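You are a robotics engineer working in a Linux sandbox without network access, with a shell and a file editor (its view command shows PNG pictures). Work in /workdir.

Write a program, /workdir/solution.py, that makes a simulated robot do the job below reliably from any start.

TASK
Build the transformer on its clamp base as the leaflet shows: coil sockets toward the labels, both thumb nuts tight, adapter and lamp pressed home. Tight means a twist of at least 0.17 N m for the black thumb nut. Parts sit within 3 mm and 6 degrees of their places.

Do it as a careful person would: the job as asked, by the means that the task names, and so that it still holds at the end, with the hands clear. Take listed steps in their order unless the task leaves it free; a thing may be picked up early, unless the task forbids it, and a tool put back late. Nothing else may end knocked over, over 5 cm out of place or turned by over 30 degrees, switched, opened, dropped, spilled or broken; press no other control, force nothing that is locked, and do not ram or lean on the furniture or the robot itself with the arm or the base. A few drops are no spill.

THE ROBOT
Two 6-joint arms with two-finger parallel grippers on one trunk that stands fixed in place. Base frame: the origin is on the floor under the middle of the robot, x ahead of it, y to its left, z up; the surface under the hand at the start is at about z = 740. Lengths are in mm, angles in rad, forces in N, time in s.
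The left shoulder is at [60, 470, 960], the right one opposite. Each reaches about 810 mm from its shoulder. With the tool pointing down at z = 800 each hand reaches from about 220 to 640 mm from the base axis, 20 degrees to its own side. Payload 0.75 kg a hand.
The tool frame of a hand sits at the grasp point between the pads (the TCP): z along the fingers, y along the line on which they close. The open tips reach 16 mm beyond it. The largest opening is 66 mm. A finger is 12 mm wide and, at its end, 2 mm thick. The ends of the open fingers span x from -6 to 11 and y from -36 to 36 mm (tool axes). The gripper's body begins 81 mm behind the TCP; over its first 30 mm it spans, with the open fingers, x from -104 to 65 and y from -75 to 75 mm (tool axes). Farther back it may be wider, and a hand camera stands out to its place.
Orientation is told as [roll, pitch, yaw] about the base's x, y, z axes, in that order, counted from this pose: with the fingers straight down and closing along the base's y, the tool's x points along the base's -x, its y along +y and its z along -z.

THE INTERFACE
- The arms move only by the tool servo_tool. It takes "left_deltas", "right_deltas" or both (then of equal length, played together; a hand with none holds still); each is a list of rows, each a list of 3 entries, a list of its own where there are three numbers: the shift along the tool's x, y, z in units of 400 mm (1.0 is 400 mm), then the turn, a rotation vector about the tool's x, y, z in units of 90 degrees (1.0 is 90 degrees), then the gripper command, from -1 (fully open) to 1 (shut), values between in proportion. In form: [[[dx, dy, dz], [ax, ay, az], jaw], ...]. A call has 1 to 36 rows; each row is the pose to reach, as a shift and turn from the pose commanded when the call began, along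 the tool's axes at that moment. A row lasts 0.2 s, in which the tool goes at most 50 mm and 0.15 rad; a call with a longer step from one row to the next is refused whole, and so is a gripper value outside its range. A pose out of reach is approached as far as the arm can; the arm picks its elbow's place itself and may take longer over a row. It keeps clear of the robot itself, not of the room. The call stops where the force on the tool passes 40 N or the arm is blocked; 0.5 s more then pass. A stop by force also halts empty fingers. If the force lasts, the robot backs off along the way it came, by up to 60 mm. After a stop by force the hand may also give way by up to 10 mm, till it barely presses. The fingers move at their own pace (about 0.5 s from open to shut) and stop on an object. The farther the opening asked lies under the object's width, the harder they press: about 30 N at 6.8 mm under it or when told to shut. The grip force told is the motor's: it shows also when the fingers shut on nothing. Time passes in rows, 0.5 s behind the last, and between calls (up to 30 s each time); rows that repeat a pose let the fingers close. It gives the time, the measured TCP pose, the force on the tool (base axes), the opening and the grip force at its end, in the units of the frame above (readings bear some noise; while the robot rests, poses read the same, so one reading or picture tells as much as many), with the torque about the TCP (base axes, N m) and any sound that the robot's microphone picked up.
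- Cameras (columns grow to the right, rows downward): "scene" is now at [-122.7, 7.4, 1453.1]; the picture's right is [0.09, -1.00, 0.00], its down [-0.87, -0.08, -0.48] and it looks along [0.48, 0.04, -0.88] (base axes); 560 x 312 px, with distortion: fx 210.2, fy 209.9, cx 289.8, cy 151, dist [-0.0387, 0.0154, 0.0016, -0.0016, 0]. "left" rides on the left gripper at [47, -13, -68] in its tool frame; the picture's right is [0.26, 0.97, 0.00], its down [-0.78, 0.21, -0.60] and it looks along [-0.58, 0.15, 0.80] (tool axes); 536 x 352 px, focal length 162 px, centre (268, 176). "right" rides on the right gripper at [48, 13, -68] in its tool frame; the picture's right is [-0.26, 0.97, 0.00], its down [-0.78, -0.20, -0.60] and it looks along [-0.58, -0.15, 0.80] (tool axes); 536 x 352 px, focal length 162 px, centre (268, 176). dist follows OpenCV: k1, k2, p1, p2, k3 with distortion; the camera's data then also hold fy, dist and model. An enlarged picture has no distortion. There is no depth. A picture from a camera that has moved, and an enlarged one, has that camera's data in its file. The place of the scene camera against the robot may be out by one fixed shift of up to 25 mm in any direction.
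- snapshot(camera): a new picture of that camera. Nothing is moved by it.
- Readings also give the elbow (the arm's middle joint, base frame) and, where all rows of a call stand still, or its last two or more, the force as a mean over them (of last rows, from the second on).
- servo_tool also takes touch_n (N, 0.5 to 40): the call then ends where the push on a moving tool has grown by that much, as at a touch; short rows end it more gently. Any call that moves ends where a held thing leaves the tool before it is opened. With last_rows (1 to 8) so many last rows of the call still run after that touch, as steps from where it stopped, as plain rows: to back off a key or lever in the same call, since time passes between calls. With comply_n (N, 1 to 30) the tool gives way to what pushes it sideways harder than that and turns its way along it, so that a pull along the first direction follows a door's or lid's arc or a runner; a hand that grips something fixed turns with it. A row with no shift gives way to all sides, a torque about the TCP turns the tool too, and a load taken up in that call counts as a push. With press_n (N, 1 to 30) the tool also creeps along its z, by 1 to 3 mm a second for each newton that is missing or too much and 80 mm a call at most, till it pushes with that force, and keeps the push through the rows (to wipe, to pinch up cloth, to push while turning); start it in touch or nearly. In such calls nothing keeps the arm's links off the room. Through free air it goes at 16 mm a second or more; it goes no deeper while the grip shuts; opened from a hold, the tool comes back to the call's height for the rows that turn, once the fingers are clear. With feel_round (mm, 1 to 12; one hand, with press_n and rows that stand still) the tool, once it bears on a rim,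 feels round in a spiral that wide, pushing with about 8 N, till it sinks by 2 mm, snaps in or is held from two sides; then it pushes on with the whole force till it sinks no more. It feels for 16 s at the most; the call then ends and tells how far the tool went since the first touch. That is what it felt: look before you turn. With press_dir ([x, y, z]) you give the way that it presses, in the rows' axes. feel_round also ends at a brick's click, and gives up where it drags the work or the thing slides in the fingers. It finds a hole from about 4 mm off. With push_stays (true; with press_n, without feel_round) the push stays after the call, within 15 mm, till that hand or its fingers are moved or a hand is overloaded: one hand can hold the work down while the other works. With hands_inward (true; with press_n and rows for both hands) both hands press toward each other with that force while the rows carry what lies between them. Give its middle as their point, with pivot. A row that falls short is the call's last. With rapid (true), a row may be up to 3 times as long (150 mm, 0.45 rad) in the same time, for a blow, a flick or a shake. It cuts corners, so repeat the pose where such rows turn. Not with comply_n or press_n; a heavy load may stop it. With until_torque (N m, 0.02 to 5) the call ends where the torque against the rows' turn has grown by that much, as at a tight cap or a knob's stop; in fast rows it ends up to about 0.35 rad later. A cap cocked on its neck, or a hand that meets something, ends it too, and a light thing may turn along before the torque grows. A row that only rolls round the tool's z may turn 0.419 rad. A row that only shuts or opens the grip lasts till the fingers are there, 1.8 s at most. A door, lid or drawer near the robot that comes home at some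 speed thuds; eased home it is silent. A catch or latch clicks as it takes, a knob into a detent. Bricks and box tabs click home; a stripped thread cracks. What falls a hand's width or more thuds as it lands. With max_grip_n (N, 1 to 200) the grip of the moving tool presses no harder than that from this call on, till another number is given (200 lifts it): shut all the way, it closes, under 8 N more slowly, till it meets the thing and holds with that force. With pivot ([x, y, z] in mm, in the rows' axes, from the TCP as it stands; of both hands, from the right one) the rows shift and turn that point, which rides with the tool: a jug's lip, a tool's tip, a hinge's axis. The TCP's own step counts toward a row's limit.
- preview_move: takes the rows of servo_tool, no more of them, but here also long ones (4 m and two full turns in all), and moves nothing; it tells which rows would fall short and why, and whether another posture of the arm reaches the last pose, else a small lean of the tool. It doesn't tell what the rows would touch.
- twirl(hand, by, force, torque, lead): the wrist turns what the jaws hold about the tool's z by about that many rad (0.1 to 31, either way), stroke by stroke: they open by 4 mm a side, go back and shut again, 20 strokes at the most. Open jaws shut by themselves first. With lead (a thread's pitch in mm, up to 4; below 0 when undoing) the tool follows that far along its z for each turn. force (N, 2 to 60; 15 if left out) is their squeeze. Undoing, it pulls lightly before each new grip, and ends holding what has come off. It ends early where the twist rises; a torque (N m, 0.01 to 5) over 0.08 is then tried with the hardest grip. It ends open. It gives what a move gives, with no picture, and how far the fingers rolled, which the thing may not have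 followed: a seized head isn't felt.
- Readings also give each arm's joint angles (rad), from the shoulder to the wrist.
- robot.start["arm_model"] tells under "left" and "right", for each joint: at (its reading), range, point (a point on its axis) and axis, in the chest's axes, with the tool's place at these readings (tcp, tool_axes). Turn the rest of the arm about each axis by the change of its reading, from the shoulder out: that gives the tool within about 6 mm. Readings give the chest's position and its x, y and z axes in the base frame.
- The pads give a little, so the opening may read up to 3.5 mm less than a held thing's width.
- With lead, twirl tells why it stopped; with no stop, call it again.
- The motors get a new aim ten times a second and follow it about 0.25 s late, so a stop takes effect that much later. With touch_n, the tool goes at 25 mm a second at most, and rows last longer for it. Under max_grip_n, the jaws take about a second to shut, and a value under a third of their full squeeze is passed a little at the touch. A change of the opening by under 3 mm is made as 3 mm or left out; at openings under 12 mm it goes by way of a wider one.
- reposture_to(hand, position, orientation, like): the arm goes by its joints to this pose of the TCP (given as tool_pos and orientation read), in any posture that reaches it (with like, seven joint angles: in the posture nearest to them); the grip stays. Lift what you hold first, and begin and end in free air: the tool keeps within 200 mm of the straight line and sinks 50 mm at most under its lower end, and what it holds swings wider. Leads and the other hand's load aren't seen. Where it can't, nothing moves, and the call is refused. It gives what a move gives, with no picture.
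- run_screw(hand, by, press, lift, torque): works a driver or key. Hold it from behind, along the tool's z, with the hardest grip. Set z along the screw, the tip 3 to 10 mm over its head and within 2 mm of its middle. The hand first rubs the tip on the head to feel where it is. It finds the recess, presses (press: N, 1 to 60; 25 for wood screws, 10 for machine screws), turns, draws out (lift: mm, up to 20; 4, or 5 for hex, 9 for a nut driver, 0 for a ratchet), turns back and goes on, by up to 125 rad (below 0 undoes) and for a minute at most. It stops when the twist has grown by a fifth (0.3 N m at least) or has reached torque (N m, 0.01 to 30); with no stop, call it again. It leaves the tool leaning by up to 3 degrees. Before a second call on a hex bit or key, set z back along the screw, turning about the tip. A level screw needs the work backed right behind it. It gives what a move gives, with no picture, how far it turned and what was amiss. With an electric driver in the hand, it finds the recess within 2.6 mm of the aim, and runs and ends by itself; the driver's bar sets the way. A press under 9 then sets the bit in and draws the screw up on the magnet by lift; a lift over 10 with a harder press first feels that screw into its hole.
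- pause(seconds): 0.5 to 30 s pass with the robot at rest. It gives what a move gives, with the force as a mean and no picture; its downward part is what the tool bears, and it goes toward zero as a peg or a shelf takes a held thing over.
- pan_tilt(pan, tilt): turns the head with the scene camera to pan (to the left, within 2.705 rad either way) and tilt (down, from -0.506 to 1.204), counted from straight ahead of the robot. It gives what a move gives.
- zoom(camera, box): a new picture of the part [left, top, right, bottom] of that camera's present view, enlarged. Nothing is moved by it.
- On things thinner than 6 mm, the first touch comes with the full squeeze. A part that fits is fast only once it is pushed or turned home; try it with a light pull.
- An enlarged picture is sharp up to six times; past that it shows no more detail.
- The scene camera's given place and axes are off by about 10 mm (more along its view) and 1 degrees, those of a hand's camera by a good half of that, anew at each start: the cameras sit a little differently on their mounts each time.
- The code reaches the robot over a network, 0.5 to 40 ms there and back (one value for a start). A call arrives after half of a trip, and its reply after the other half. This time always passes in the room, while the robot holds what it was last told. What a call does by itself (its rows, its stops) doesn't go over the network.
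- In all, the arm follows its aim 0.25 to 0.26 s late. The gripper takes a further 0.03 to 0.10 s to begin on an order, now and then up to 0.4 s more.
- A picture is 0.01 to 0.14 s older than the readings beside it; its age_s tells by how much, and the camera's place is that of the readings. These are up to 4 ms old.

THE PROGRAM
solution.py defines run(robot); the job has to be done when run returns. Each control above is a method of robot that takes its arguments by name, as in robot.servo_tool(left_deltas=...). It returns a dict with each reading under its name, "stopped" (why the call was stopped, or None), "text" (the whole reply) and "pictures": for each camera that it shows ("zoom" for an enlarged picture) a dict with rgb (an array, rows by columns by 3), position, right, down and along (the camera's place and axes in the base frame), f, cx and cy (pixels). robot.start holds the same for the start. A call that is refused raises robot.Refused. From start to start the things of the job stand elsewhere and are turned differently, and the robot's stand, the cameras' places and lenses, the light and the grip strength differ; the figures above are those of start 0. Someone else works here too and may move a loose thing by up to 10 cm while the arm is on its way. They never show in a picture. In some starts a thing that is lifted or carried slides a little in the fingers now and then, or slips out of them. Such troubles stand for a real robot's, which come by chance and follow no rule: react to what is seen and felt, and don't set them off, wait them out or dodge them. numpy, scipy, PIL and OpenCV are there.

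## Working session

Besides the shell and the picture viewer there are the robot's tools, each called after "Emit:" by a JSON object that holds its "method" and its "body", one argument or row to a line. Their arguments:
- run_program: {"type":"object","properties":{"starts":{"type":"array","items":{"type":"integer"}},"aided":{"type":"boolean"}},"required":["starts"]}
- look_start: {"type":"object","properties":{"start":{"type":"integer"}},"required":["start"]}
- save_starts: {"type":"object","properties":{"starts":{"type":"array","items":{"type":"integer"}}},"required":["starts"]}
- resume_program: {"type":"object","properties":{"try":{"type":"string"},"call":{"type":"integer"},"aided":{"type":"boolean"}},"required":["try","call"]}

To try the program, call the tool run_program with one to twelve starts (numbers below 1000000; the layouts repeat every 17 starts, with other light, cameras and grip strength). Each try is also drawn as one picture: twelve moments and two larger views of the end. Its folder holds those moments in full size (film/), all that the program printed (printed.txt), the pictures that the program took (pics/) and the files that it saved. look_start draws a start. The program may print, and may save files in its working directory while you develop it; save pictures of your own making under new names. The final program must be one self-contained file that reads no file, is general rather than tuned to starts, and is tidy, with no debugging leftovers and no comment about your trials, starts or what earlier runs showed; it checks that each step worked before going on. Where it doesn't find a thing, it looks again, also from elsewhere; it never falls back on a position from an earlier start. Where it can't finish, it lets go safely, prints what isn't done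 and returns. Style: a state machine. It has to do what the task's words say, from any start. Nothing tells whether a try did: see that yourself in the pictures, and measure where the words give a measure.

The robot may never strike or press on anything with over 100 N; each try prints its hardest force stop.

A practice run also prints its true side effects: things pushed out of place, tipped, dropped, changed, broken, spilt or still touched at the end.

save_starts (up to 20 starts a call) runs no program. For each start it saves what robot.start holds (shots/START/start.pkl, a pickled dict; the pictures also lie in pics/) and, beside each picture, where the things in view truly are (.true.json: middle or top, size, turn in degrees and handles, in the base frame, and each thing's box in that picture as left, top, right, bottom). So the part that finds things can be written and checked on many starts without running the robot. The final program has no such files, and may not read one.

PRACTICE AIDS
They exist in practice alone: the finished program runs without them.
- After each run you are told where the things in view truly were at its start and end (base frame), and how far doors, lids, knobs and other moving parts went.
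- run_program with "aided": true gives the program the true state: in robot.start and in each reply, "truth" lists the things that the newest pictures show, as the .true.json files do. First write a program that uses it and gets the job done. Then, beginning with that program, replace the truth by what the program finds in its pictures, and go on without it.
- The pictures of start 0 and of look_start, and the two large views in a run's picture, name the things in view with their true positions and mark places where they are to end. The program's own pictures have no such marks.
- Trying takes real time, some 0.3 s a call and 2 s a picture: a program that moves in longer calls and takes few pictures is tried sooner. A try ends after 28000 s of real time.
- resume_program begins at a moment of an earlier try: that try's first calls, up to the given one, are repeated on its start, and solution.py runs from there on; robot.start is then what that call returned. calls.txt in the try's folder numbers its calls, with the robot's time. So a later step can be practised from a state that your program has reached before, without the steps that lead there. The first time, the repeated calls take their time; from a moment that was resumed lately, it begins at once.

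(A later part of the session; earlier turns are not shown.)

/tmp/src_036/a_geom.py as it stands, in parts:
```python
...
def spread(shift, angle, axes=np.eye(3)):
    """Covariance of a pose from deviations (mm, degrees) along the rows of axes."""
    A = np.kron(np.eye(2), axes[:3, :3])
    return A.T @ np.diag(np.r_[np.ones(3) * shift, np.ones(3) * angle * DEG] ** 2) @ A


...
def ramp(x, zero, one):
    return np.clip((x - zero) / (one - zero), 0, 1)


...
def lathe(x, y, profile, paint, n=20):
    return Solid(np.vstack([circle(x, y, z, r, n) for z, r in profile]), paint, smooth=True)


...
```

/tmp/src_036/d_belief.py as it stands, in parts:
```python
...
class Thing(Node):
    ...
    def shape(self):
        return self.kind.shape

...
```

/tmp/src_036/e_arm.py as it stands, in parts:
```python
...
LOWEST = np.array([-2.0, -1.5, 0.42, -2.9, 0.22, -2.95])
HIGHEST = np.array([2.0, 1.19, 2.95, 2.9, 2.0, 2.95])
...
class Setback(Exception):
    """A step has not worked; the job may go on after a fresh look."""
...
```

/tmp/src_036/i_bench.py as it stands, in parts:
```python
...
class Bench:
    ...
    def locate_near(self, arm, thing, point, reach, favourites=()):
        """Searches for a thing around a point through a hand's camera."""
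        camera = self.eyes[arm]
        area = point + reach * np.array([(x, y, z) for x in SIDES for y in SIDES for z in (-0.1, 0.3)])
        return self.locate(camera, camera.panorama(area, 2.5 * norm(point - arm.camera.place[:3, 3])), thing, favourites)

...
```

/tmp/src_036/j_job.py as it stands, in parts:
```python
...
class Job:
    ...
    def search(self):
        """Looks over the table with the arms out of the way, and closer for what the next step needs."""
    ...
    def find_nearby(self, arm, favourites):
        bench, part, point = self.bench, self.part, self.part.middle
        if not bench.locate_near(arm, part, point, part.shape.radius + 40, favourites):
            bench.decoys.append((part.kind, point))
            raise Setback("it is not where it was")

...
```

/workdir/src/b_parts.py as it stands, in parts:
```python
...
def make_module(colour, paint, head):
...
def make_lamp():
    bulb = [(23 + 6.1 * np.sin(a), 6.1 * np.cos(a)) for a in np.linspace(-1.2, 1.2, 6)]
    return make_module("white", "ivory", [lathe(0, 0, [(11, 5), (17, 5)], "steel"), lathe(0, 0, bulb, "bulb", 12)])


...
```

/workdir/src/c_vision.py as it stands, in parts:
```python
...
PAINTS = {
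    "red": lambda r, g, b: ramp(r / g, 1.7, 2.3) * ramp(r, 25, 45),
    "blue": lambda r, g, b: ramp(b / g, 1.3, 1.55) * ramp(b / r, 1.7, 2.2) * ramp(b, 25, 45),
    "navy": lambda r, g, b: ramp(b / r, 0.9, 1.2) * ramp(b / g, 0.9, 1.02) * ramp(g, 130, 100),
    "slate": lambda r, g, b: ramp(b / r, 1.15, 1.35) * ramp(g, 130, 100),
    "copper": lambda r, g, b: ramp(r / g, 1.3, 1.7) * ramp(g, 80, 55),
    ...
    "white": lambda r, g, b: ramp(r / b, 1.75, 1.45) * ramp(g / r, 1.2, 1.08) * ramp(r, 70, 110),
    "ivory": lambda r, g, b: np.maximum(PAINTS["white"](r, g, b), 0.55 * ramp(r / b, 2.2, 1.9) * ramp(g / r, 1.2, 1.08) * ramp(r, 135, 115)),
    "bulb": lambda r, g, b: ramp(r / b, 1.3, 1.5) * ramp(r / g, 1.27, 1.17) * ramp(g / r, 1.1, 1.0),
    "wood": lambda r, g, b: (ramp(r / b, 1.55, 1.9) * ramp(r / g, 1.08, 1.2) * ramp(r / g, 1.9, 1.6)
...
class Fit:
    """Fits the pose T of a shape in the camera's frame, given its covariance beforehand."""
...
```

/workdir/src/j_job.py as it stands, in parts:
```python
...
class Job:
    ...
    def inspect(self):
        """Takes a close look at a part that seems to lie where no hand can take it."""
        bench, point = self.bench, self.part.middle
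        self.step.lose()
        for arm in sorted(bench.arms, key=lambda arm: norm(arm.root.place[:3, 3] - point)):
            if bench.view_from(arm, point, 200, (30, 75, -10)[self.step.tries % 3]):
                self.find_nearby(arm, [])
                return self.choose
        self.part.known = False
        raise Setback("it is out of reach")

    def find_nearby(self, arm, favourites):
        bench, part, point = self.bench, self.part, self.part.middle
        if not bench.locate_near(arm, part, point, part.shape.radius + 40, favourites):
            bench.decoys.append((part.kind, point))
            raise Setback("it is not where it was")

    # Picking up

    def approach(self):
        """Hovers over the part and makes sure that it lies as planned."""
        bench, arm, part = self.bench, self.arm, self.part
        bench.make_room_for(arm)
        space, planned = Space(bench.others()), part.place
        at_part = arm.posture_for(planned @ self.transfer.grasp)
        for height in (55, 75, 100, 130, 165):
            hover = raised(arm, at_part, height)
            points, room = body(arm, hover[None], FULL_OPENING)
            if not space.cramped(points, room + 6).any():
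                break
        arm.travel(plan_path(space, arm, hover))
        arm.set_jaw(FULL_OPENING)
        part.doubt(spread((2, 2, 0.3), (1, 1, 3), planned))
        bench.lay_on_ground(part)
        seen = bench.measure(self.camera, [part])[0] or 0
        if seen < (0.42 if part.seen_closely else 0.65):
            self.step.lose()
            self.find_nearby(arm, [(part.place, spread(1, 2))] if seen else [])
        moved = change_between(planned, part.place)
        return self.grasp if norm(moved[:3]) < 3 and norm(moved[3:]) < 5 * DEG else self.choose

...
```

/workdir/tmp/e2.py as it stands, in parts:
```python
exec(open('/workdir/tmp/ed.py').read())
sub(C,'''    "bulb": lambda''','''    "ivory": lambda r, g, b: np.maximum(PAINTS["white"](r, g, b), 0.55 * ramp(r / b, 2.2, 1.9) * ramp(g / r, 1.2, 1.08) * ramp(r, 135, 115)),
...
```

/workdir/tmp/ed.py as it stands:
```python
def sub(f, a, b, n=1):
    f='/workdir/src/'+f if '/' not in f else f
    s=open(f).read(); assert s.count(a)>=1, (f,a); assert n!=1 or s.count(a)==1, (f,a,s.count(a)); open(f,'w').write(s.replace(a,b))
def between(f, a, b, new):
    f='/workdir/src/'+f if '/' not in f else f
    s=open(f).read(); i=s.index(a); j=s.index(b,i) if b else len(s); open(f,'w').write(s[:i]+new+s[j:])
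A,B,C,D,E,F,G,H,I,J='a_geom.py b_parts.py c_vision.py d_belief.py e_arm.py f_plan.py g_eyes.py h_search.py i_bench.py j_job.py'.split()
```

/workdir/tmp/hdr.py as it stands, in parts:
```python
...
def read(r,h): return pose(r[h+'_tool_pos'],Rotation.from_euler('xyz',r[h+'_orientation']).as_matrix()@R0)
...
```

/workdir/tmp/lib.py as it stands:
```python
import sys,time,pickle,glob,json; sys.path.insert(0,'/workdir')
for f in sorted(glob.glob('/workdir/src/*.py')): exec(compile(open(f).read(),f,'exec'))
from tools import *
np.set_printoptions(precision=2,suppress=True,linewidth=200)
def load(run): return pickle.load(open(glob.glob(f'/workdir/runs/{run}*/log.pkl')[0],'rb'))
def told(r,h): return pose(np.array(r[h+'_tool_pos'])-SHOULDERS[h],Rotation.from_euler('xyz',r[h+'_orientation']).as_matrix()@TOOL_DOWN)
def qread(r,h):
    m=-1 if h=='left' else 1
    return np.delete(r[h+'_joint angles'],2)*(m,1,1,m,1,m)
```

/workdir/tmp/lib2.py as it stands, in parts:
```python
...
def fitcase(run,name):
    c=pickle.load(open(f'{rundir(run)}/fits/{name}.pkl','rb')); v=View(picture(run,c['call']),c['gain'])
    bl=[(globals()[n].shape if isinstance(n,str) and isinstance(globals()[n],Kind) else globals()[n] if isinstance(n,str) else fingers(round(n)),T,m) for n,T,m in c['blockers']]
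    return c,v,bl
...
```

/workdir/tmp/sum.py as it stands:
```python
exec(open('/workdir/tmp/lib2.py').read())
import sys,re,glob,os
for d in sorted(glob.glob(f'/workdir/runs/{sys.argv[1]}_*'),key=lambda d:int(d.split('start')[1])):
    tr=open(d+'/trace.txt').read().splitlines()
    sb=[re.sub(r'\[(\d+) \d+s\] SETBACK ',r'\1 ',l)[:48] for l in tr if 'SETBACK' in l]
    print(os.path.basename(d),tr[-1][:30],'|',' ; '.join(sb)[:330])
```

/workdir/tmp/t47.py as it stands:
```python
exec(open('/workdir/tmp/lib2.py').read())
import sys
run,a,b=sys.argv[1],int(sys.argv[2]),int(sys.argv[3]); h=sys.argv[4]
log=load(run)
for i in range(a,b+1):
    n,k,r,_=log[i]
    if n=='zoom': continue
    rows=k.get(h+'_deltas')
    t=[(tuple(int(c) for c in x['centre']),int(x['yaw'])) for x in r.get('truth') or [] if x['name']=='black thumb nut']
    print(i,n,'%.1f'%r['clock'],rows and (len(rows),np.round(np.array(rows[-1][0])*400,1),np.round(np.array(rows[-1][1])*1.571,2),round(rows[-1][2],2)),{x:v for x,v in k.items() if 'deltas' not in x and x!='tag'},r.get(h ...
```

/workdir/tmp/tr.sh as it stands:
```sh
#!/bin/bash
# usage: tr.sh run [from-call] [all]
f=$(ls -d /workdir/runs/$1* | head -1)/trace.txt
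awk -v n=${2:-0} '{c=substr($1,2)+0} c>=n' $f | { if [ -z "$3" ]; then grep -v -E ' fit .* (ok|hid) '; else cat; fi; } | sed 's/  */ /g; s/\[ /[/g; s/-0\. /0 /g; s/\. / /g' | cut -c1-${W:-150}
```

```bash
cd /workdir && cat > tmp/t52.py <<'EOF'
exec(open('/workdir/tmp/lib2.py').read())
import sys,glob,os,random
random.seed(0)
cases=[fitcase(run,name) for run,name in (('036_start55','0752_right_0'),('036_start57','0909_right_0'),('036_start46','0849_right_0'),('035_start46','0892_right_0'),('035_start47','0813_right_0'))]
fs=[p for p in glob.glob('runs/036_*/fits/*.pkl') if int(os.path.basename(p)[:4])>650]
random.shuffle(fs)
for p in fs:
    c=pickle.load(open(p,'rb'))
    if c['kind']!='LAMP' or c['cam']=='scene' or c['support']<0.5: continue
    try: c,v,bl=fitcase(p.split('/')[1],os.path.basename(p)[:-4])
    except Exception: continue
    if abs(v.size[0]-536)>1: continue
    cases.append((c,v,bl))
    if len(cases)>40: break
PAINTS['amber']=lambda r,g,b: np.maximum(PAINTS['bulb'](r,g,b),ramp(r/b,2.4,2.8))
for zc,r,top,paint,n in [(23,6.1,1.2,'bulb',12),(23,6.1,1.2,'amber',12),(23,6.1,1.2,'steel',12),(23,6.1,1.45,'amber',16),(23,6.4,1.45,'amber',16),(23,6.7,1.45,'amber',16),(23.6,6.1,1.45,'amber',16),(23.6,6.4,1.45,'amber',16),(24.2,6.1,1.45,'amber',16),(22.5,6.4,1.45,'amber',16)]:
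    bulb=[(zc+r*np.sin(a),r*np.cos(a)) for a in np.linspace(-1.2,top,7 if top>1.3 else 6)]
    k=make_module("white","ivory",[lathe(0,0,[(11,5),(17,5)],"steel"),lathe(0,0,bulb,paint,n)])
    s=np.array([Fit(v,k.shape,c['found'],spread(0.4,0.5),bl).support for c,v,bl in cases])
    print(zc,r,top,paint,s[:5].round(2),s[5:].mean().round(3))
EOF
python tmp/t52.py
```

```text
23 6.1 1.2 bulb [0.46 0.47 0.47 0.44 0.41] 0.68
23 6.1 1.2 amber [0.48 0.47 0.53 0.5  0.43] 0.689
23 6.1 1.2 steel [0.47 0.47 0.53 0.51 0.43] 0.682
23 6.1 1.45 amber [0.45 0.48 0.51 0.48 0.41] 0.7
23 6.4 1.45 amber [0.52 0.51 0.56 0.49 0.47] 0.723
23 6.7 1.45 amber [0.63 0.5  0.61 0.5  0.5 ] 0.622
23.6 6.1 1.45 amber [0.62 0.46 0.59 0.47 0.46] 0.706
23.6 6.4 1.45 amber [0.58 0.51 0.56 0.46 0.47] 0.692
24.2 6.1 1.45 amber [0.57 0.49 0.51 0.4  0.46] 0.694
22.5 6.4 1.45 amber [0.59 0.51 0.55 0.49 0.45] 0.724
```

```bash
cd /workdir && cat > tmp/e3.py <<'EOF'
exec(open('/workdir/tmp/ed.py').read())
sub(C,'''    "bulb": lambda r, g, b: ramp(r / b, 1.3, 1.5) * ramp(r / g, 1.27, 1.17) * ramp(g / r, 1.1, 1.0),''',
'''    "bulb": lambda r, g, b: np.maximum(
        ramp(r / b, 1.3, 1.5) * ramp(r / g, 1.27, 1.17) * ramp(g / r, 1.1, 1.0), ramp(r / b, 2.4, 2.8)),''')
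sub(C,'''    "ivory": lambda r, g, b: np.maximum(PAINTS["white"](r, g, b), 0.55 * ramp(r / b, 2.2, 1.9) * ramp(g / r, 1.2, 1.08) * ramp(r, 135, 115)),''',
'''    "ivory": lambda r, g, b: np.maximum(
        PAINTS["white"](r, g, b), 0.55 * ramp(r / b, 2.2, 1.9) * ramp(g / r, 1.2, 1.08) * ramp(r, 135, 115)),''')
sub(B,'''    bulb = [(23 + 6.1 * np.sin(a), 6.1 * np.cos(a)) for a in np.linspace(-1.2, 1.2, 6)]''','''    bulb = [(23 + 6.45 * np.sin(a), 6.45 * np.cos(a)) for a in np.linspace(-1.2, 1.45, 7)]''')
sub(B,'lathe(0, 0, bulb, "bulb", 12)','lathe(0, 0, bulb, "bulb", 16)')
between(J,'''    def find_nearby(self''','''    # Picking up''','''    def find_nearby(self, arm, seen=0.0):
        """Searches around the place where the part was expected and so much of its outline was seen."""
        bench, part, point = self.bench, self.part, self.part.middle
        favourites = [(part.place, spread(1, 2))] if seen else []
        part.known = bench.locate_near(arm, part, point, part.shape.radius + 40, favourites) or seen > 0.45
        if not part.known:
            bench.decoys.append((part.kind, point))
            raise Setback("it is not where it was")

''')
sub(J,'self.find_nearby(arm, [])','self.find_nearby(arm)')
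sub(J,'self.find_nearby(arm, [(part.place, spread(1, 2))] if seen else [])','self.find_nearby(arm, seen)')
EOF
python tmp/e3.py; python tmp/sum.py 036 | cut -c1-260; W=130 tmp/tr.sh 036_start54 40 | grep -v "==\| fit \|locate" | head -64 | cut -c1-110 | awk '{$2="";print}'
```

```text
036_start41 [909 1064s] == report (1758) | 72 core it does not go down
036_start46 [1028 1176s] == report (1998) | 851 lamp it is not where it was ; 867 lamp it is not where it was ; 883 lamp it is not where it was ; 899 lamp it is not where it was ; 915 lamp it is not where it was ; 931 lamp it is not where it was ; 947 lamp it 
036_start47 [950 1167s] == report (1824) | 773 lamp it is not where it was ; 789 lamp it is not where it was ; 805 lamp it is not where it was ; 821 lamp it is not where it was ; 837 lamp it is not where it was ; 853 lamp it is not where it was ; 869 lamp it i
036_start51 [784 939s] == report (1472) | 620 adapter it is not where it was
036_start52 [783 898s] == report (1397) | 746 lamp the right arm was stopped: stopped in r
036_start53 [868 955s] == report (1555) | 80 core it does not go down ; 657 thumb nut it has slipped from the fingers
036_start54 [908 1006s] == report (1740) | 159 core it comes down on the rim ; 181 core it does not go down ; 228 core it does not go down ; 250 core it does not go down
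036_start55 [931 1121s] == report (1839) | 754 lamp it is not where it was ; 770 lamp it is not where it was ; 786 lamp it is not where it was ; 802 lamp it is not where it was ; 818 lamp it is not where it was ; 834 lamp it is not where it was ; 850 lamp it i
036_start56 [1232 1312s] == report (2232) | 53 core the left arm was stopped: stopped in row ; 261 bar it does not go down ; 861 lamp it is not where it was ; 878 lamp it is not where it was ; 895 lamp it is not where it was ; 912 lamp it is not where it was ;
036_start57 [1034 1166s] == report (2012) | 77 core it does not go down ; 145 blue coil the left arm was stopped: stopped  ; 266 yoke the left arm was stopped: stopped in ro ; 590 thumb nut it does not go down ; 911 lamp it is not where it was ; 933 lamp it is
[40  core right at [612.3 -41.2 750 68.3 70.7 70.8] grasp [-35.5 16.5 -8.7 36.9 39.9 -68 ] rest False
[54  off [-9.9 3.7 -13.9 0.2 0.1 -0.3]
[56  off [-10.8 4.4 -12.4 0.3 0.2 -0.2]
[58  off [-3.3 1.3 -0.9 -0.2 -0.6 0.4]
[60  width 21.9 20.0 28.0
[62  in hand [-3.3 -3.1 -2.1 -2.8 2.1 -3.8]
[83  core right at [353.7 -174.3 759 57 -85.7 -85.7] grasp [-35 9.3 4.7 100.8 -100.8 41.8] rest False
[90  off [-20.3 -3.1 -23 0.8 3.5 1.4]
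[92  off [-15.8 0.9 -20.1 0.2 2.6 1.2]
[94  off [-3.7 -1.5 -7.5 0.6 2.4 0.8]
[96  width 19.6 20 27.7
[98  in hand [-5.1 0.8 -13.8 2.3 -4.2 -3 ]
[102  off seat [12.4 9 43.6 -6.7 -0.2 -1 ] F [0.7, 1.6, -0.3] T[12 9 44.] y-1 t7
[105  off seat [5.9 2.1 35 -7.9 1.4 -0.3] F [0.7, -2.9, -0.5] T[6 1 34.] y0 t8
[108  off seat [2.3 1.3 31.1 -2.6 0.7 -0.4] F [0.5, 1.4, -0.5] T[2 1 32.] y0 t3
[111  off seat [2.7 0.7 24.4 -1.9 0 -0.5] F [-0.5, -3.7, -0.6] T[2 1 25.] y-1 t2
[114  off seat [-0.5 3.7 21.6 -1 0.9 -0.4] F [-1.3, -3.5, -0.7] T[-1 3 22.] y0 t1
[117  off seat [3 2 36.4 -2.5 1.5 -1.1] F [6.8, 13.5, -14.2] T[3 2 37.] y-1 t3
[120  off seat [4.7 1.6 28.5 -2.6 0.5 -0.9] F [-0.7, -2.8, -1.1] T[5 2 30.] y-1 t3
[123  off seat [1 2 19.4 -1.6 0.6 -0.5] F [-5.9, -10.0, -1.0] T[1 2 20.] y-1 t2
[126  off seat [3.7 5.9 35.2 -2.4 1.5 -1.7] F [0.6, 0.6, -13.9] T[3 6 36.] y-2 t3
[129  off seat [3.6 4.5 29.6 -2.3 0.6 -1 ] F [1.4, 2.7, -0.6] T[3 4 31.] y-1 t2
[132  off seat [-0.1 2.1 17.6 -1.9 0.8 -0.4] F [-3.4, -7.4, -1.8] T[0 2 18.] y0 t2
[135  off seat [2.7 2.6 36.9 -2.2 1.7 -1.4] F [7.8, 12.5, -14.7] T[3 3 38.] y-2 t3
[138  off seat [4.2 1.4 28.9 -2.3 0.3 -0.9] F [-0.3, -1.9, -1.6] T[4 1 30.] y-1 t2
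[141  off seat [-0.1 -0.5 19.5 -1.6 0.6 -0.3] F [-3.6, -8.3, -0.5] T[0 -1 20.] y0 t1
[144  off seat [5.8 5.9 36.7 -2 1.7 -1.7] F [6.9, 12.2, -13.8] T[6 6 37.] y-2 t2
[147  off seat [5.4 3.2 29.6 -2.1 0.6 -0.9] F [1.0, 2.3, -0.5] T[5 3 31.] y-1 t2
[150  off seat [1.6 0.4 17.5 -1.6 0.7 -0.4] F [-5.4, -10.3, -0.2] T[1 0 18.] y0 t2
[153  off seat [1 4.2 36.3 -2.3 1.6 -1.6] F [1.0, 0.9, -13.9] T[1 4 37.] y-2 t3
[156  off seat [2.6 3.2 29.3 -2.2 0.4 -1 ] F [1.4, 1.5, -1.1] T[3 3 30.] y-1 t2
[159  off seat [-1.7 1.4 19 -1.6 0.8 -0.3] F [-3.5, -6.5, 1.2] T[-2 1 20.] y0 t2
[159  SETBACK core it comes down on the rim
[166  off seat [-6.1 -4.8 24.2 1.1 -2.6 2.5] F [0.8, 1.3, -0.2] T[-6 -5 25.] y2 t3
[169  off seat [-3.4 -2.6 22.9 0.4 -1.3 1.2] F [3.4, 7.0, -13.8] T[-4 -3 24.] y1 t2
[172  off seat [-2.3 -0.3 24.3 0.3 -0.4 0.6] F [4.3, 10.1, -13.6] T[-3 0 25.] y0 t1
[175  off seat [-1.4 0.8 17.6 0 -0.6 0.9] F [-2.1, -4.3, 2.0] T[-2 1 18.] y1 t1
[178  off seat [-0.4 0.9 15.9 -1.1 0.1 0.2] F [-5.2, -9.2, 4.2] T[-1 1 17.] y0 t1
[181  off seat [3 3.7 12.3 -7.1 6.2 -0.1] F [-9.4, -19.4, 12.2] T[3 4 13.] y0 t9
[181  SETBACK core it does not go down
[194  core right at [345.3 -183.6 759.2 -73.7 -61.8 62.2] grasp [35 -7 7.7 -90.7 90.7 52.4] rest False
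[202  off [9.8 2.4 -13.5 -0.2 0.4 -0.2]
[204  off [6.7 0 -12.6 -0.1 0 -0.3]
[206  off [0.3 -0.2 0.9 0 0.2 -0.3]
[207  width 19.8 20 28.2
[209  in hand [0.4 -0.1 0.7 0.1 0.2 -0.3]
[213  off seat [-2.5 -0.3 31.4 0.4 -1.2 0.6] F [1.2, 0.9, -1.6] T[-2 0 33.] y0 t1
[216  off seat [0.1 1.6 27.4 -0.1 -0.7 0.2] F [0.4, 2.6, -1.3] T[0 1 29.] y0 t1
[219  off seat [-0.5 -0.3 22.3 0.1 -0.3 0.2] F [-1.1, -2.3, -0.9] T[0 -1 24.] y0 t0
[222  off seat [0.5 0.8 20.4 -0.1 0.2 0.1] F [0.1, -0.1, -1.6] T[1 0 22.] y0 t1
[225  off seat [-1.6 0.2 15.8 -0.2 0.1 0 ] F [-7.1, -13.1, 3.6] T[-1 0 18.] y0 t0
[228  off seat [0.8 2.6 12.6 -3.9 3.9 -0.7] F [-11.2, -18.8, 11.2] T[1 2 15.] y0 t5
[228  SETBACK core it does not go down
[235  off seat [-0.3 1.6 33.2 0 -0.6 0.2] F [2.5, 1.6, -1.6] T[0 1 35.] y0 t1
[238  off seat [-0.7 0.5 27.5 0.2 -0.3 0 ] F [0.8, 0.1, 0.2] T[-1 0 30.] y0 t0
[241  off seat [0.4 0.6 24.3 0.3 0.1 0.1] F [-0.4, 2.7, -0.8] T[1 0 26.] y0 t0
[244  off seat [0.7 -1.2 19.9 -0.4 -0.2 0.1] F [-4.6, -11.3, -0.4] T[1 -2 21.] y0 t1
[247  off seat [-1.1 1.1 15.3 0.5 -0.2 -0.2] F [-7.2, -14.5, 3.0] T[-1 0 17.] y0 t0
[250  off seat [-1.6 5.7 16.8 -5.9 0.7 0.3] F [-12.1, -18.0, 15.7] T[-1 5 18.] y-1 t6
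[250  SETBACK core it does not go down
[262  core right at [353.9 -175 784.2 -0.1 0.1 -151.3] grasp [35 -2.2 32.2 -110.4 110.4 29.6] rest False
[269  off [-8.9 1 -16.1 0 0 -0.1]
[271  off [-8 -0.1 -13.9 0 0 0 ]
[273  off [0.4 0.7 -0.3 0.1 0 -0.1]
```

```bash
cd /workdir && t(){ W=130 tmp/tr.sh $1 $2 | grep -v "==\| fit \|locate" | head -$3 | cut -c1-125 | awk '{$2="";print}'; echo; }; t 036_start56 246 8; t 036_start53 640 5; python tmp/t47.py 036_start53 654 657 right | sed 's/array//g; s/  */ /g' | cut -c1-200;  t 036_start52 722 22; t 036_start56 950 60 | grep -v "^.[0-9]* off \[" | cut -c1-120
```

```text
[246  off seat [1.8 -2.4 42.6 0.4 -1 1.1] F [2.8, -0.9, 4.0] T[1 0 41.] y181 t4
[249  off seat [-0.8 0.7 31.2 -0.8 0.1 -0.3] F [-10.6, 10.8, -2.0] T[-1 3 31.] y180 t4
[252  off seat [-1.4 1.8 30.5 0.7 0 0.1] F [12.2, -12.2, -2.0] T[-2 3 30.] y180 t5
[255  off seat [0.8 -1 25.9 -0.7 0.1 -0.1] F [-9.5, 10.9, -1.2] T[0 1 25.] y179 t4
[258  off seat [0.6 -0.5 18.4 -1.9 4.5 -0.3] F [1.4, -2.5, 6.5] T[1 2 18.] y179 t5
[261  off seat [1.2 0.3 12.4 -0.3 7.9 -0.4] F [3.0, -4.4, 7.2] T[1 1 14.] y179 t9
[261  SETBACK bar it does not go down
[269  off seat [-1.3 0.7 39 -0.3 0.6 0.2] F [-12.3, 15.5, -4.0] T[-1 0 40.] y0 t4

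[640  gripped 1.6 23.8
[642  stroke twist 0.02 23.6 h 2.8 T[0 0 4.] y266 t0
[655  gripped -1.9 23.6
[657  SETBACK thumb nut it has slipped from the fingers
[672  check thumb nut 0.72 [0.1 0.6 1.5 -0.4 0.7 0 ] T[0 0 2.] y39 t0

655 servo_tool 731.2 (3, ([ 0.5, 2.3, 10.5]), ([-0.02, -0.01, 0.01]), 1.0) {'max_grip_n': 10} [495.8, -71.1, 889.7] 23.6 7.9 [15.9, 15.3, 4.6] None [((494, 102, 871), 12), ((494, -62, 873), 177)]
656 servo_tool 733.1 (7, ([0., 0., 0.]), ([0. , 0. , 2.81]), 1.0) {} [496.3, -71.4, 892.4] 22.9 9.2 [-12.6, -11.4, -4.8] None [((494, 102, 871), 12), ((494, -62, 873), 20)]
657 servo_tool 734.8 (3, ([0., 0., 0.]), ([0. , 0. , 1.2]), 1.0) {} [495.1, -71.2, 893.7] 19.8 6.9 [-14.8, -13.6, -1.1] None [((494, 102, 871), 12), ((494, -62, 873), -51)]
[724  off seat [-0.6 -0.1 20.2 -0.2 -0.1 0 ] F [2.6, 3.6, 4.6] T[0 0 19.] y180 t1
[727  off seat [0.4 0.5 17 0.2 0 -0.2] F [2.1, 2.4, 4.5] T[1 0 16.] y180 t1
[730  off seat [0 0.2 11.2 -0.2 0 0.2] F [-0.2, -0.5, 6.2] T[0 0 11.] y180 t1
[733  off seat [-0.1 0.5 9.4 -0.1 0.2 0 ] F [-0.3, 1.0, 9.7] T[0 0 9.] y180 t2
[734  push 10 [5.5, 8.9, 16.7] None T[0 0 3.] y180 t2
[736  off seat [0.3 0.4 4.4 -0.3 0.3 0.1] F [5.5, 8.9, 16.7] T[0 0 3.] y180 t2
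[737  push 16 [2.9, 2.5, 18.1] None T[0 0 3.] y180 t2
[739  off seat [0.4 0.4 4 -0.9 0.7 0.2] F [2.9, 2.5, 18.1] T[0 0 3.] y180 t2
[740  push 22 [8.9, 12.0, 21.6] None T[0 0 2.] y180 t2
[742  off seat [0.4 0.3 3.6 -0.8 1 0.2] F [8.9, 12.0, 21.6] T[2 -2 -1.] y180 t2
[743  push 28 [14.4, 21.9, 27.2] None T[2 -2 -2.] y180 t3
[745  off seat [1 -0.9 -0.4 0.3 0.2 0.5] F [14.4, 21.9, 27.2] T[2 -2 -2.] y180 t3
[746  SETBACK lamp the right arm was stopped: stopped in row 3 (right hand): the force on the tool passed its limit at 4
[753  off seat [-4.2 4.2 20.4 0.5 -0.7 0.2] F [-4.8, -4.4, -0.6] T[-1 0 20.] y180 t2
[756  off seat [1.9 -1.4 29.1 0.5 -0.4 -0.3] F [11.8, 18.9, -3.5] T[3 -2 28.] y179 t2
[759  off seat [0.1 0.2 19.6 -0.2 0 -0.1] F [-11.5, -14.1, 2.0] T[1 -2 19.] y180 t1
[762  off seat [-0.5 0.1 17.9 -0.1 0.3 -0.3] F [1.3, 2.3, 3.9] T[0 0 17.] y179 t1
[765  off seat [-0.2 -0.5 11.1 0.1 0.4 0.4] F [0.1, 0.6, 6.2] T[0 -2 11.] y180 t2
[768  off seat [-0.2 -0.4 8.6 0.3 0.1 0.4] F [-6.9, -8.7, 7.5] T[0 -2 8.] y180 t2
[769  push 10 [5.4, 7.0, 12.2] None T[1 -2 3.] y180 t2
[771  off seat [0.3 -0.4 4.3 -0.1 0.1 0.2] F [5.4, 7.0, 12.2] T[1 -2 3.] y180 t2
[772  push 16 [0.6, -1.8, 16.2] None T[1 -2 2.] y180 t2

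[1009  lamp left at [393.1 -32.5 757.6 64.3 -76.7 -76.9] grasp [0 10.7 8.7 105.7 -105.7 35.9] rest False
[1017  off [-26.1 -2.8 -17 0 -1.1 -0.1]
[1019  off [-18.4 -2 -12.9 0.4 -1 0.3]
[1021  off [-4.6 -0.5 -1.8 0.4 -0.7 0.3]
[1023  width 32.8 34 31.5
[1025  in hand [-8.7 0.1 -2.4 -0.5 -0.9 0.3]
[1033  lamp left at [343.1 -33 757.6 63.9 -75.9 -76.7] grasp [0 10.7 8.7 105.7 -105.7 35.9] rest False
[1042  off [-20.7 0 -14 0.3 -0.2 0.5]
[1044  off [-17.3 -1.1 -10.8 0.2 0.1 -0.2]
[1046  off [-1.8 0.8 -0.2 -0.1 0.7 0.2]
[1047  width 32.8 34 32.2
[1049  in hand [-1.7 0.2 -0.1 -0.5 1.3 0.1]
[1053  off seat [4.3 4 43.4 0.5 -1.1 -0.5] F [0.1, -2.6, 4.1] T[5 3 43.] y180 t1
[1056  off seat [1.5 0.9 28.8 0.5 -0.3 -0.5] F [0.2, 2.2, 2.8] T[2 0 28.] y180 t1
[1059  off seat [0.3 1.4 23.5 0.3 -0.1 -0.3] F [-0.4, -0.9, 4.1] T[1 1 23.] y180 t1
[1062  off seat [-0.5 0.2 17.7 0.2 0.4 -0.2] F [-1.3, 4.5, 2.9] T[1 0 18.] y180 t1
[1065  off seat [2.3 0.6 13.9 0.4 -0.4 0 ] F [-1.8, 2.1, 5.6] T[3 0 14.] y180 t1
[1068  off seat [3.7 1.8 28.5 1 -0.7 -0.3] F [0.2, -1.8, -6.8] T[5 1 28.] y180 t1
[1071  off seat [2.9 2.7 26.6 0.8 -0.8 -0.4] F [-0.9, -2.3, 3.8] T[4 2 26.] y180 t1
[1074  off seat [0 0.8 12.4 0.5 -0.1 0 ] F [-1.5, 3.8, 3.5] T[1 0 12.] y180 t1
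[1077  off seat [-0.2 0.3 10.3 0.3 0.2 0 ] F [-5.8, 6.0, 7.1] T[1 0 10.] y180 t1
[1078  push 10 [1.3, -3.1, 10.1] None T[0 0 4.] y180 t0
[1080  off seat [-0.4 0.5 4.6 0 0.2 -0.1] F [1.3, -3.1, 10.1] T[0 0 4.] y180 t0
[1081  push 16 [-0.4, -1.5, 11.1] None T[0 0 4.] y180 t0
[1083  off seat [-0.5 0.6 4.2 -0.1 0.3 -0.1] F [-0.4, -1.5, 11.1] T[0 0 4.] y180 t0
[1084  push 22 [-0.4, -1.3, 11.3] None T[0 0 4.] y180 t0
[1086  off seat [-0.5 0.6 4 -0.1 0.2 -0.1] F [-0.4, -1.3, 11.3] T[0 0 4.] y180 t0
[1087  push 28 [-0.9, -2.1, 12.0] None T[0 0 4.] y180 t0
[1089  off seat [-0.5 0.6 4 -0.2 0.3 -0.1] F [-0.9, -2.1, 12.0] T[0 0 4.] y180 t0
[1090  push 34 [-1.0, -1.3, 12.2] None T[0 0 4.] y180 t0
[1092  off seat [-0.4 0.5 3.7 -0.4 0.3 -0.2] F [-1.0, -1.3, 12.2] T[0 0 4.] y180 t0
[1095  released [10.1 9.2 24.7 2.3 -1.2 -1.1] T[6 0 7.] y185 t5
[1099  check lamp 0.75 [5.1 -0.2 8.9 0.9 3.6 3.9] T[6 0 7.] y185 t5
[1101  check lamp 0.7 [5.2 0.6 7.5 0.2 3.7 3.9] T[6 0 7.] y185 t5
[1101  lamp left at [358.1 78.7 822.1 4 2.1 -86.7] grasp [0 1.9 10.2 -123.4 123.4 8.1] rest False
[1108  off [-12.7 -6.1 -45.9 1.9 -2.4 0.6]
[1110  off [-10.6 -3.7 -36.8 1.4 -1.6 0.5]
[1112  off [-6 -4.2 -14.4 0.4 -1.4 0.4]
[1114  width 10.4 34 32.4
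[1114  SETBACK lamp it is not between the fingers
[1126  lamp left at [358.4 78 822.4 4.7 2.8 -86.2] grasp [0 -4.5 9.4 -123.4 -123.4 -8.1] rest False
[1134  off [12.1 6 -50.2 -2.8 3.1 0.4]
[1136  off [11.1 5.1 -37.6 -1.6 2.2 0.4]
[1138  off [7 5 -16.7 -0.8 1.7 0.7]
[1140  width 10.4 34 32.1
[1140  SETBACK lamp it is not between the fingers
[1153  lamp left at [358.4 78 822.4 3.7 3.8 -86.8] grasp [0 -2.2 10.2 -110.4 110.4 29.6] rest False
[1160  off [-31.9 -4.7 -37 1.9 -3 -0.2]
[1162  off [-26.2 -2.8 -29.5 1 -2.3 -0.2]
[1164  off [-12.4 -3.8 -11.2 0.7 -2.2 0 ]
[1166  width 0.0 34 25.3
[1166  SETBACK lamp it is not between the fingers
[1177  lamp right at [357.2 77.7 822.7 6 2.7 -86.5] grasp [0 -7.7 7 -110.4 -110.4 -29.6] rest False
[1185  off [11.2 -3.7 -16.6 -0.1 -0.6 0.3]
[1187  off [7.1 -1 -11.1 -0.2 -0.7 0 ]
[1189  off [-1.5 0.9 1.8 0 -0.2 0.2]
[1191  width 33.1 34 32.2
[1193  in hand [-1.6 -0.3 1.5 -0.1 -0.4 0.6]
[1196  off seat [-3.5 0.8 31.1 0.4 0.2 -0.3] F [1.1, 1.8, 3.5] T[-1 0 31.] y180 t1
[1199  off seat [2.4 1 21 0 -0.3 -0.1] F [9.1, 26.4, -3.6] T[4 0 21.] y180 t1
```

```bash
cd /workdir && cat > tmp/t53.py <<'EOF'
exec(open('/workdir/tmp/lib2.py').read())
log=load('036_start52')
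for i in range(740,747):
    n,k,r,_=log[i]; print(i,n,r.get('heard'),[l for l in r['text'].splitlines() if 'snap' in l or 'heard' in l], list(r.keys()) if i==741 else '')
log=load('036_start56')
for i in (1062,1074,1078,1084,1090,1111,1113):
    n,k,r,_=log[i]
    if n=='zoom': n,k,r,_=log[i-1]
    if n=='zoom': n,k,r,_=log[i-2]
    print(i,n,r['left_joint angles'],r['left_tool_pos'],r['left_orientation'],r['left_elbow'],np.round(np.array(k['left_deltas'][-1][0])*400,1),[l for l in r['text'].splitlines() if not l.startswith(('left_','right_','clock','chest','head'))][:2])
print(LOWEST,HIGHEST)
EOF
python tmp/t53.py | cut -c1-420; sed -n '1,/^class Linkage/p' src/e_arm.py | sed -n '/^def strain/,/^def /p;/^LOWEST/p;/^HIGHEST/p;/^def burden/,/^def /p'
```

```text
740 servo_tool None [] 
741 zoom None [] ['stopped', 'text', '1.94 times; it has an f, cx and cy of its own', 'truth', 'pictures']
742 zoom None [] 
743 servo_tool None [] 
744 zoom None [] 
745 zoom None [] 
746 servo_tool None [] 
1062 servo_tool [1.21, 0.49, 0.0, 1.826, -1.052, 0.796, -1.192] [341.8, 75.3, 845.9] [0.031, 0.744, 3.135] [128.8, 289.0, 1197.0] [-4.5  2.9  1.2] ["left joints allow a turn about the tool's z of: [1.745, -4.189]"]
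1074 servo_tool [1.206, 0.501, 0.0, 1.834, -1.072, 0.777, -1.164] [342.2, 75.0, 840.3] [0.045, 0.742, 3.14] [130.2, 286.9, 1194.9] [-9.7 -2.2  8.6] ["left joints allow a turn about the tool's z of: [1.745, -4.189]"]
1078 servo_tool [1.204, 0.517, 0.0, 1.834, -1.077, 0.766, -1.155] [341.6, 75.3, 832.5] [0.04, 0.735, 3.135] [132.0, 282.9, 1191.1] [-11.8  -4.7   5.6] ["left joints allow a turn about the tool's z of: [1.92, -4.189]"]
1084 servo_tool [1.204, 0.517, 0.0, 1.834, -1.077, 0.764, -1.154] [341.5, 75.5, 832.1] [0.04, 0.735, 3.136] [132.0, 282.9, 1191.1] [-6.9 -4.1  4. ] ["left hand out of reach, approached as far as the arm can: row 1 (row 1: the arm would meet the robot's body; short by 9.0 mm and 0.017 rad)", "left joints allow a turn about the tool's z of: [0.0, 0.0]"]
1090 servo_tool [1.204, 0.517, 0.0, 1.836, -1.077, 0.764, -1.154] [341.5, 75.5, 832.0] [0.041, 0.733, 3.136] [132.0, 282.9, 1191.1] [-6.7 -4.2  4.1] ["left hand out of reach, approached as far as the arm can: row 1 (row 1: the arm would meet the robot's body; short by 9.0 mm and 0.017 rad)", "left joints allow a turn about the tool's z of: [0.0, 0.0]"]
1111 servo_tool [1.014, 0.621, 0.0, 1.382, -0.265, 1.131, 1.204] [364.4, 71.0, 849.6] [0.092, -0.223, 0.068] [177.9, 281.0, 1169.0] [ 7.  -1.4 19.5] ["left joints allow a turn about the tool's z of: [4.189, -1.745]"]
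1113 servo_tool [1.012, 0.614, 0.0, 1.372, -0.264, 1.133, 1.203] [366.7, 68.4, 855.5] [0.079, -0.228, 0.073] [178.0, 282.0, 1171.0] [-12.7  -6.  -27.8] ["left joints allow a turn about the tool's z of: [4.189, -1.745]"]
[-2.   -1.5   0.42 -2.9   0.22 -2.95] [2.   1.19 2.95 2.9  2.   2.95]
LOWEST = np.array([-2.0, -1.5, 0.42, -2.9, 0.22, -2.95])
HIGHEST = np.array([2.0, 1.19, 2.95, 2.9, 2.0, 2.95])
def strain(q, leeway=0.0):
    """A cost that rises toward the limits of the joints and is infinite near them."""
    spare = np.minimum(q - LOWEST, HIGHEST - q) - (0, 0.03, 0.1, 0.1, 0.08, 0.1)
    cost = (ramp(spare, 0.35, 0) ** 2).sum(-1) + 0.04 * q[..., 3] ** 2
    return np.where((spare > -leeway).all(-1), cost, np.inf)


def burden(q, weight):
def burden(q, weight):
    """The torque in N m that the arm's own weight and a load put on the shoulder."""
    T, elbow, wrist, axes = chain(q)
    moment = 8.6 * elbow + 11.8 * wrist + (6.2 + weight) * T[..., :3, 3]
    return (np.cross(UP, moment) * axes[..., 1, :]).sum(-1) / 1000


def with_shoulder_at(angle, q):
```

```bash
cd /workdir && sed -n '1,/^def hand_fits/p' src/f_plan.py; cat > tmp/t54.py <<'EOF'
exec(open('/workdir/tmp/lib2.py').read())
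import re
for d in sorted(glob.glob('/workdir/runs/03[2-9]_*')):
    run=os.path.basename(d)
    try: log=load(run)
    except Exception: continue
    hits=[(i,l) for i,l in enumerate(log) if 'out of reach' in l[2].get('text','')]
    for i,l in hits[:2]:
        h='left' if 'left_deltas' in l[1] else 'right'; r=l[2]
        print(run,len(hits),i,h,r[h+'_tool_pos'],r[h+'_orientation'],re.search(r'\(row.*?\)',r['text']).group(0)[:90])
EOF
python tmp/t54.py
```

```text
# ---------------------------------------------------------------------------
# Free space, as a map of heights
# ---------------------------------------------------------------------------

class Ground:
    """The height of the table and the things on it, for each square mm."""

    CORNER, SIZE = np.array([100, -620]), np.array([800, 1280])
    ROBOT_PLATFORM = 165, 835.0  # up to this x, so high
    NEIGHBOURS = 525, 830.0  # from this y on, so high

    def __init__(self, things):
        self.heights = np.full(self.SIZE, TABLE_TOP, np.float32)
        self.heights[:self.ROBOT_PLATFORM[0] - self.CORNER[0]] = self.ROBOT_PLATFORM[1]
        self.heights[:, self.NEIGHBOURS[0] - self.CORNER[1]:] = self.NEIGHBOURS[1]
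        for thing in things:
            for solid in thing.shape.solids:
                self._raise(solid, thing.place)

    def _raise(self, solid, T):
        corners = self.cell(apply(T, solid.corners))
        (x0, y0), (x1, y1) = corners.min(0), corners.max(0) + 1
        x, y = np.arange(x0, x1)[:, None] + self.CORNER[0], np.arange(y0, y1) + self.CORNER[1]
        top, bottom = np.inf, -np.inf
        for a, b, c, d in solid.planes @ inv(T):
            level = -(a * x + b * y + d) / (max(c, 1e-6) if c >= 0 else min(c, -1e-6))
            top, bottom = (np.minimum(top, level), bottom) if c >= 0 else (top, np.maximum(bottom, level))
        patch = self.heights[x0:x1, y0:y1]
        np.maximum(patch, np.where(top > bottom, top, 0), out=patch)

    def cell(self, points):
        return np.clip((points[..., :2] - self.CORNER + 0.5).astype(np.int32), 0, self.SIZE - 1)

    def under(self, points):
        cell = self.cell(points)
        return self.heights[cell[..., 0], cell[..., 1]]

    def settle(self, kind, T, ceiling=np.inf):
        """Where a thing let go at T comes to rest on what is not above ceiling, and whether it lies flat there."""
        for tipped in range(3):
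            points, centre = apply(T, kind.skin), apply(T, kind.balance)
            floor = np.minimum(self.under(points), ceiling)
            if np.ptp(floor) < 0.5 and not tipped:
                return shifted(T, UP * (floor - points[:, 2]).max()), True
            levers = np.c_[np.ones(len(points)), (points - centre)[:, :2]]
            lift, a, b = linprog([1, 0, 0], -levers, points[:, 2] - floor, bounds=[(None, None)] + [(-0.15, 0.15)] * 2).x
            T = pose(centre + lift * UP, turn((b, -a, 0))) @ pose(-centre) @ T
        return T, False


class Space(Ground):
    """The ground grown by several margins, to test points for the room they have."""

    ROOMS = np.array([1, 3, 6, 9, 12, 18, 36, 48, 60, 72])

    def __init__(self, things):
        super().__init__(things)
        grown, layers = self.heights, []
        cross, square = (cv2.getStructuringElement(shape, (3, 3)) for shape in (cv2.MORPH_CROSS, cv2.MORPH_RECT))
        for room in range(1, self.ROOMS[-1] + 1):
            grown = cv2.dilate(grown, square) + 1 if room % 3 == 1 else np.maximum(cv2.dilate(grown, cross), grown + 1)
            if room in self.ROOMS:
                layers.append((grown * 16).astype(np.int16))
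        self.layers = np.stack(layers).ravel()

    def grown(self, points, room, wider=0):
        """The height under points of the ground grown by room; wider goes that many layers further."""
        layer = np.clip(np.searchsorted(self.ROOMS, room) + wider, 0, len(self.ROOMS) - 1)
        cell = self.cell(points)
        return self.layers[(layer * self.SIZE[0] + cell[..., 0]) * self.SIZE[1] + cell[..., 1]] / np.float32(16)

    def cramped(self, points, room, wider=0):
        return self.grown(points, room, wider) > points[..., 2]


def carried(T, points):
    """The points of a body at each of the poses T."""
    return points.astype(np.float32) @ np.swapaxes(T[:, :3, :3], 1, 2).astype(np.float32) + T[:, None, :3, 3].astype(np.float32)


def body(arm, q, opening):
    """Points on the hand and along the forearm for each of the postures, and the room they need."""
    T, elbow, wrist, _ = chain(q)
    skin, room = hand_skin(arm.side, 2 * round(opening / 2 + 0.3))
    hand = carried(arm.root.place @ T, np.vstack([skin, [(0, 0, -150), (0, 0, -175)]]))
    forearm = apply(arm.root.place, wrist[:, None] + np.linspace(0, 1, 8)[:, None] * (elbow - wrist)[:, None])
    return np.concatenate([hand, forearm.astype(np.float32)], 1), np.r_[room, 36, 36, np.full(8, 48)]


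def posture_costs(space, arm, T, weight, opening, lift, lenient=False):
    """What it costs to stand at each tool pose and to rise from it by lift; infinite if that cannot be."""
    q, above, leeway = arm.posture_for(T), arm.posture_for(pose(lift * UP) @ T), 0.08 * lenient
    cost = np.maximum(strain(q, leeway), strain(above, leeway)) + np.where(np.abs(q - above).max(1) < 0.7 + leeway, 0, np.inf)
    overload = np.maximum(burden(q, weight) - arm.strength + 0.5, 0)
    cost += 0.7 * overload + np.where(overload > 0.5, np.where(q[:, 1] > 1.1 + leeway, np.inf, 3 * ramp(q[:, 1], 0.9, 1.1)), 0)
    for grudge in arm.grudges:
        cost += np.exp(-(((T - grudge) * (2, 2, 2, 0.02)) ** 2).sum((1, 2)))
    possible = np.flatnonzero(np.isfinite(cost))
    for batch in np.array_split(possible, len(possible) // 1000 + 1):
        points, room = body(arm, q[batch], opening)
        hit = space.cramped(points[:, room > lenient], room[room > lenient], -lenient).any(1)
        cost[batch[hit]] = np.inf
        points = points[~hit]
        cost[batch[~hit]] += 0.1 * np.sqrt(space.cramped(points, room, 1).sum(1)) + 0.04 * np.sqrt(space.cramped(points, room, 2).sum(1))
    return cost


# ---------------------------------------------------------------------------
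# Paths through free space
# ---------------------------------------------------------------------------

def raised(arm, q, height):
    """The posture with the hand higher up, drawn in toward the shoulder where it must be."""
    T = shifted(forward(q), height * UP)
    wrist = T[:3, 3] - HAND_LENGTH * T[:3, 2]
    limit = np.sqrt(max(max(585, norm(chain(q)[2])) ** 2 - wrist[2] ** 2, 1))
    T[:2, 3] -= unit(wrist[:2]) * max(norm(wrist[:2]) - limit, 0)
    return np.clip(inverse(T), np.minimum(LOWEST, q), np.maximum(HIGHEST, q))


def folding(arm, q, shoulder, random, daring):
    """Waypoints from q that fold the hand in under the arm, so that the shoulder can rise to an angle."""
    swung = q + random.normal(0, 0.3 * daring) * np.array([1, 0, 0, 0, 0, 0])
    folded = np.array([swung[0], q[1], 0.5, 0, 2.15, np.clip(q[5] + random.normal(0, daring), -2.8, 2.8)])
    while burden(folded, arm.weight) > arm.strength - 0.2:
        folded[2] += 0.03
    return [swung, folded, folded + max(q[1] - shoulder, 0.3) * np.array([0, -1, 1, 0, 0, 0])]


def plan_path(space, arm, goal):
    """Waypoints from the arm's posture to goal that keep the hand and its load clear."""
    start = arm.posture
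    load = apply(arm.load.local, arm.load.kind.skin) if arm.load else np.zeros((0, 3))
    if start[1] - goal[1] < 0.07:
        goal = arm.within_strength(start, goal)

    def crowding(a, b):
        """For postures from a to b: whether the arm is cramped, and whether it is near anything."""
        q = np.linspace(a, b, int(norm((b - a) * (600, 600, 450, 230, 230, 120)) / 6) + 2)
        points, room = body(arm, q, arm.opening)
        points = np.concatenate([points, carried(arm.root.place @ forward(q), load)], 1)
        room = np.r_[room, np.ones(len(load))]
        return space.cramped(points, room, -1).any(1), space.cramped(points, np.maximum(room + 6, 12)).any(1)

    def too_heavy(a, b):
        return (a[1] - b[1]) * arm.overloaded(np.linspace(a, b, 12)).mean() > 0.01

    def clear(way):
        return not any(too_heavy(a, b) or crowding(a, b)[1].any() for a, b in zip(way, way[1:]))

    def exits(q, leaving):
        """Lists of waypoints that lead from q into the open."""
        found = [] if crowding(q, q)[1][0] else [[q]]
        way = [q]
        for height in (25, 55, 95, 145, 205):
            above = raised(arm, q, height)
            if leaving:
                above = arm.within_strength(q, above)
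            elif arm.overloaded(q):
                above = above if above[1] < q[1] else with_shoulder_at(q[1], above)
            way = way + [above]
            hit, near = crowding(way[-2], way[-1])
            if hit[2:].any():
                break
            if not near[-1]:
                straight = not crowding(q, way[-1])[0][2:].any() and height < 60
                found.append([q, way[-1]] if straight else [q, way[1], way[-1]] if len(way) < 5 else [q, way[2], way[-1]])
        return found

    def length(way):
        return sum(norm((b - a) * (500, 500, 300, 200, 200, 120)) + 40 for a, b in zip(way, way[1:]))

    if length([start, goal]) < 130 and not too_heavy(start, goal) and not crowding(start, goal)[0].any():
        return [goal]
    pairs = sorted(itertools.product(exits(start, True), exits(goal, False)), key=lambda p: length(p[0] + p[1][::-1]))
    for out, into in pairs:
        if clear([out[-1], into[-1]]):
            return out[1:] + into[::-1]
    random = np.random.default_rng(0)
    for attempt in range(400 if pairs else 0):
        out, into = pairs[random.integers(len(pairs))]
        a, b, daring = out[-1], into[-1], 0.5 + attempt / 130
        if arm.overloaded(a) and (attempt % 2 or b[1] < a[1]):
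            vias = folding(arm, a, b[1], random, daring)
        else:
            detour = random.normal((0, -0.3, 0.15, 0, 0, 0), (0.2, 0.25, 0.25, 0.4, 0.4, 0.5)) * daring
            vias = [np.clip((a + b) / 2 + detour, LOWEST + 0.1, HIGHEST - 0.1)]
        if clear([a, *vias, b]):
            return out[1:] + vias + into[::-1]
    raise Setback(f"no free path for the {arm.side} arm")


# ---------------------------------------------------------------------------
# Choosing a grasp, and where to set a part down if one grasp cannot do it all
# ---------------------------------------------------------------------------

GRASP_PLAY, RELEASE_PLAY = 10.0, 6.0


def hand_fits(kind, tool, opening, up):
033_start5 2 692 left [344.4, 145.0, 828.6] [0.054, 0.684, -3.133] (row 1: the arm would meet the robot's body; short by 3.0 mm and 0.0 rad)
033_start5 2 856 right [348.6, 80.8, 828.3] [-0.005, 0.648, -3.112] (row 1: the arm would meet the robot's body; short by 10.0 mm and 0.017 rad)
033_start8 4 939 left [390.5, 23.7, 834.0] [-0.215, -1.435, 0.185] (row 1: the arm would meet the robot's body; short by 15.0 mm and 0.035 rad)
033_start8 4 942 left [390.5, 23.7, 833.5] [-0.225, -1.435, 0.194] (row 1: the arm would meet the robot's body; short by 12.0 mm and 0.017 rad)
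036_start54 2 69 right [346.5, -112.5, 805.9] [-0.04, 1.222, 2.553] (row 8: the arm would meet the robot's body; short by 4.0 mm and 0.07 rad)
036_start54 2 70 right [346.8, -112.7, 806.4] [-0.032, 1.227, 2.565] (row 1: the arm would meet the robot's body; short by 8.0 mm and 0.017 rad)
036_start56 6 721 left [345.9, 144.9, 830.2] [0.038, 0.686, 3.127] (row 1: the arm would meet the robot's body; short by 8.0 mm and 0.017 rad)
036_start56 6 724 left [345.8, 145.0, 830.1] [0.038, 0.686, 3.127] (row 1: the arm would meet the robot's body; short by 7.0 mm and 0.017 rad)
```

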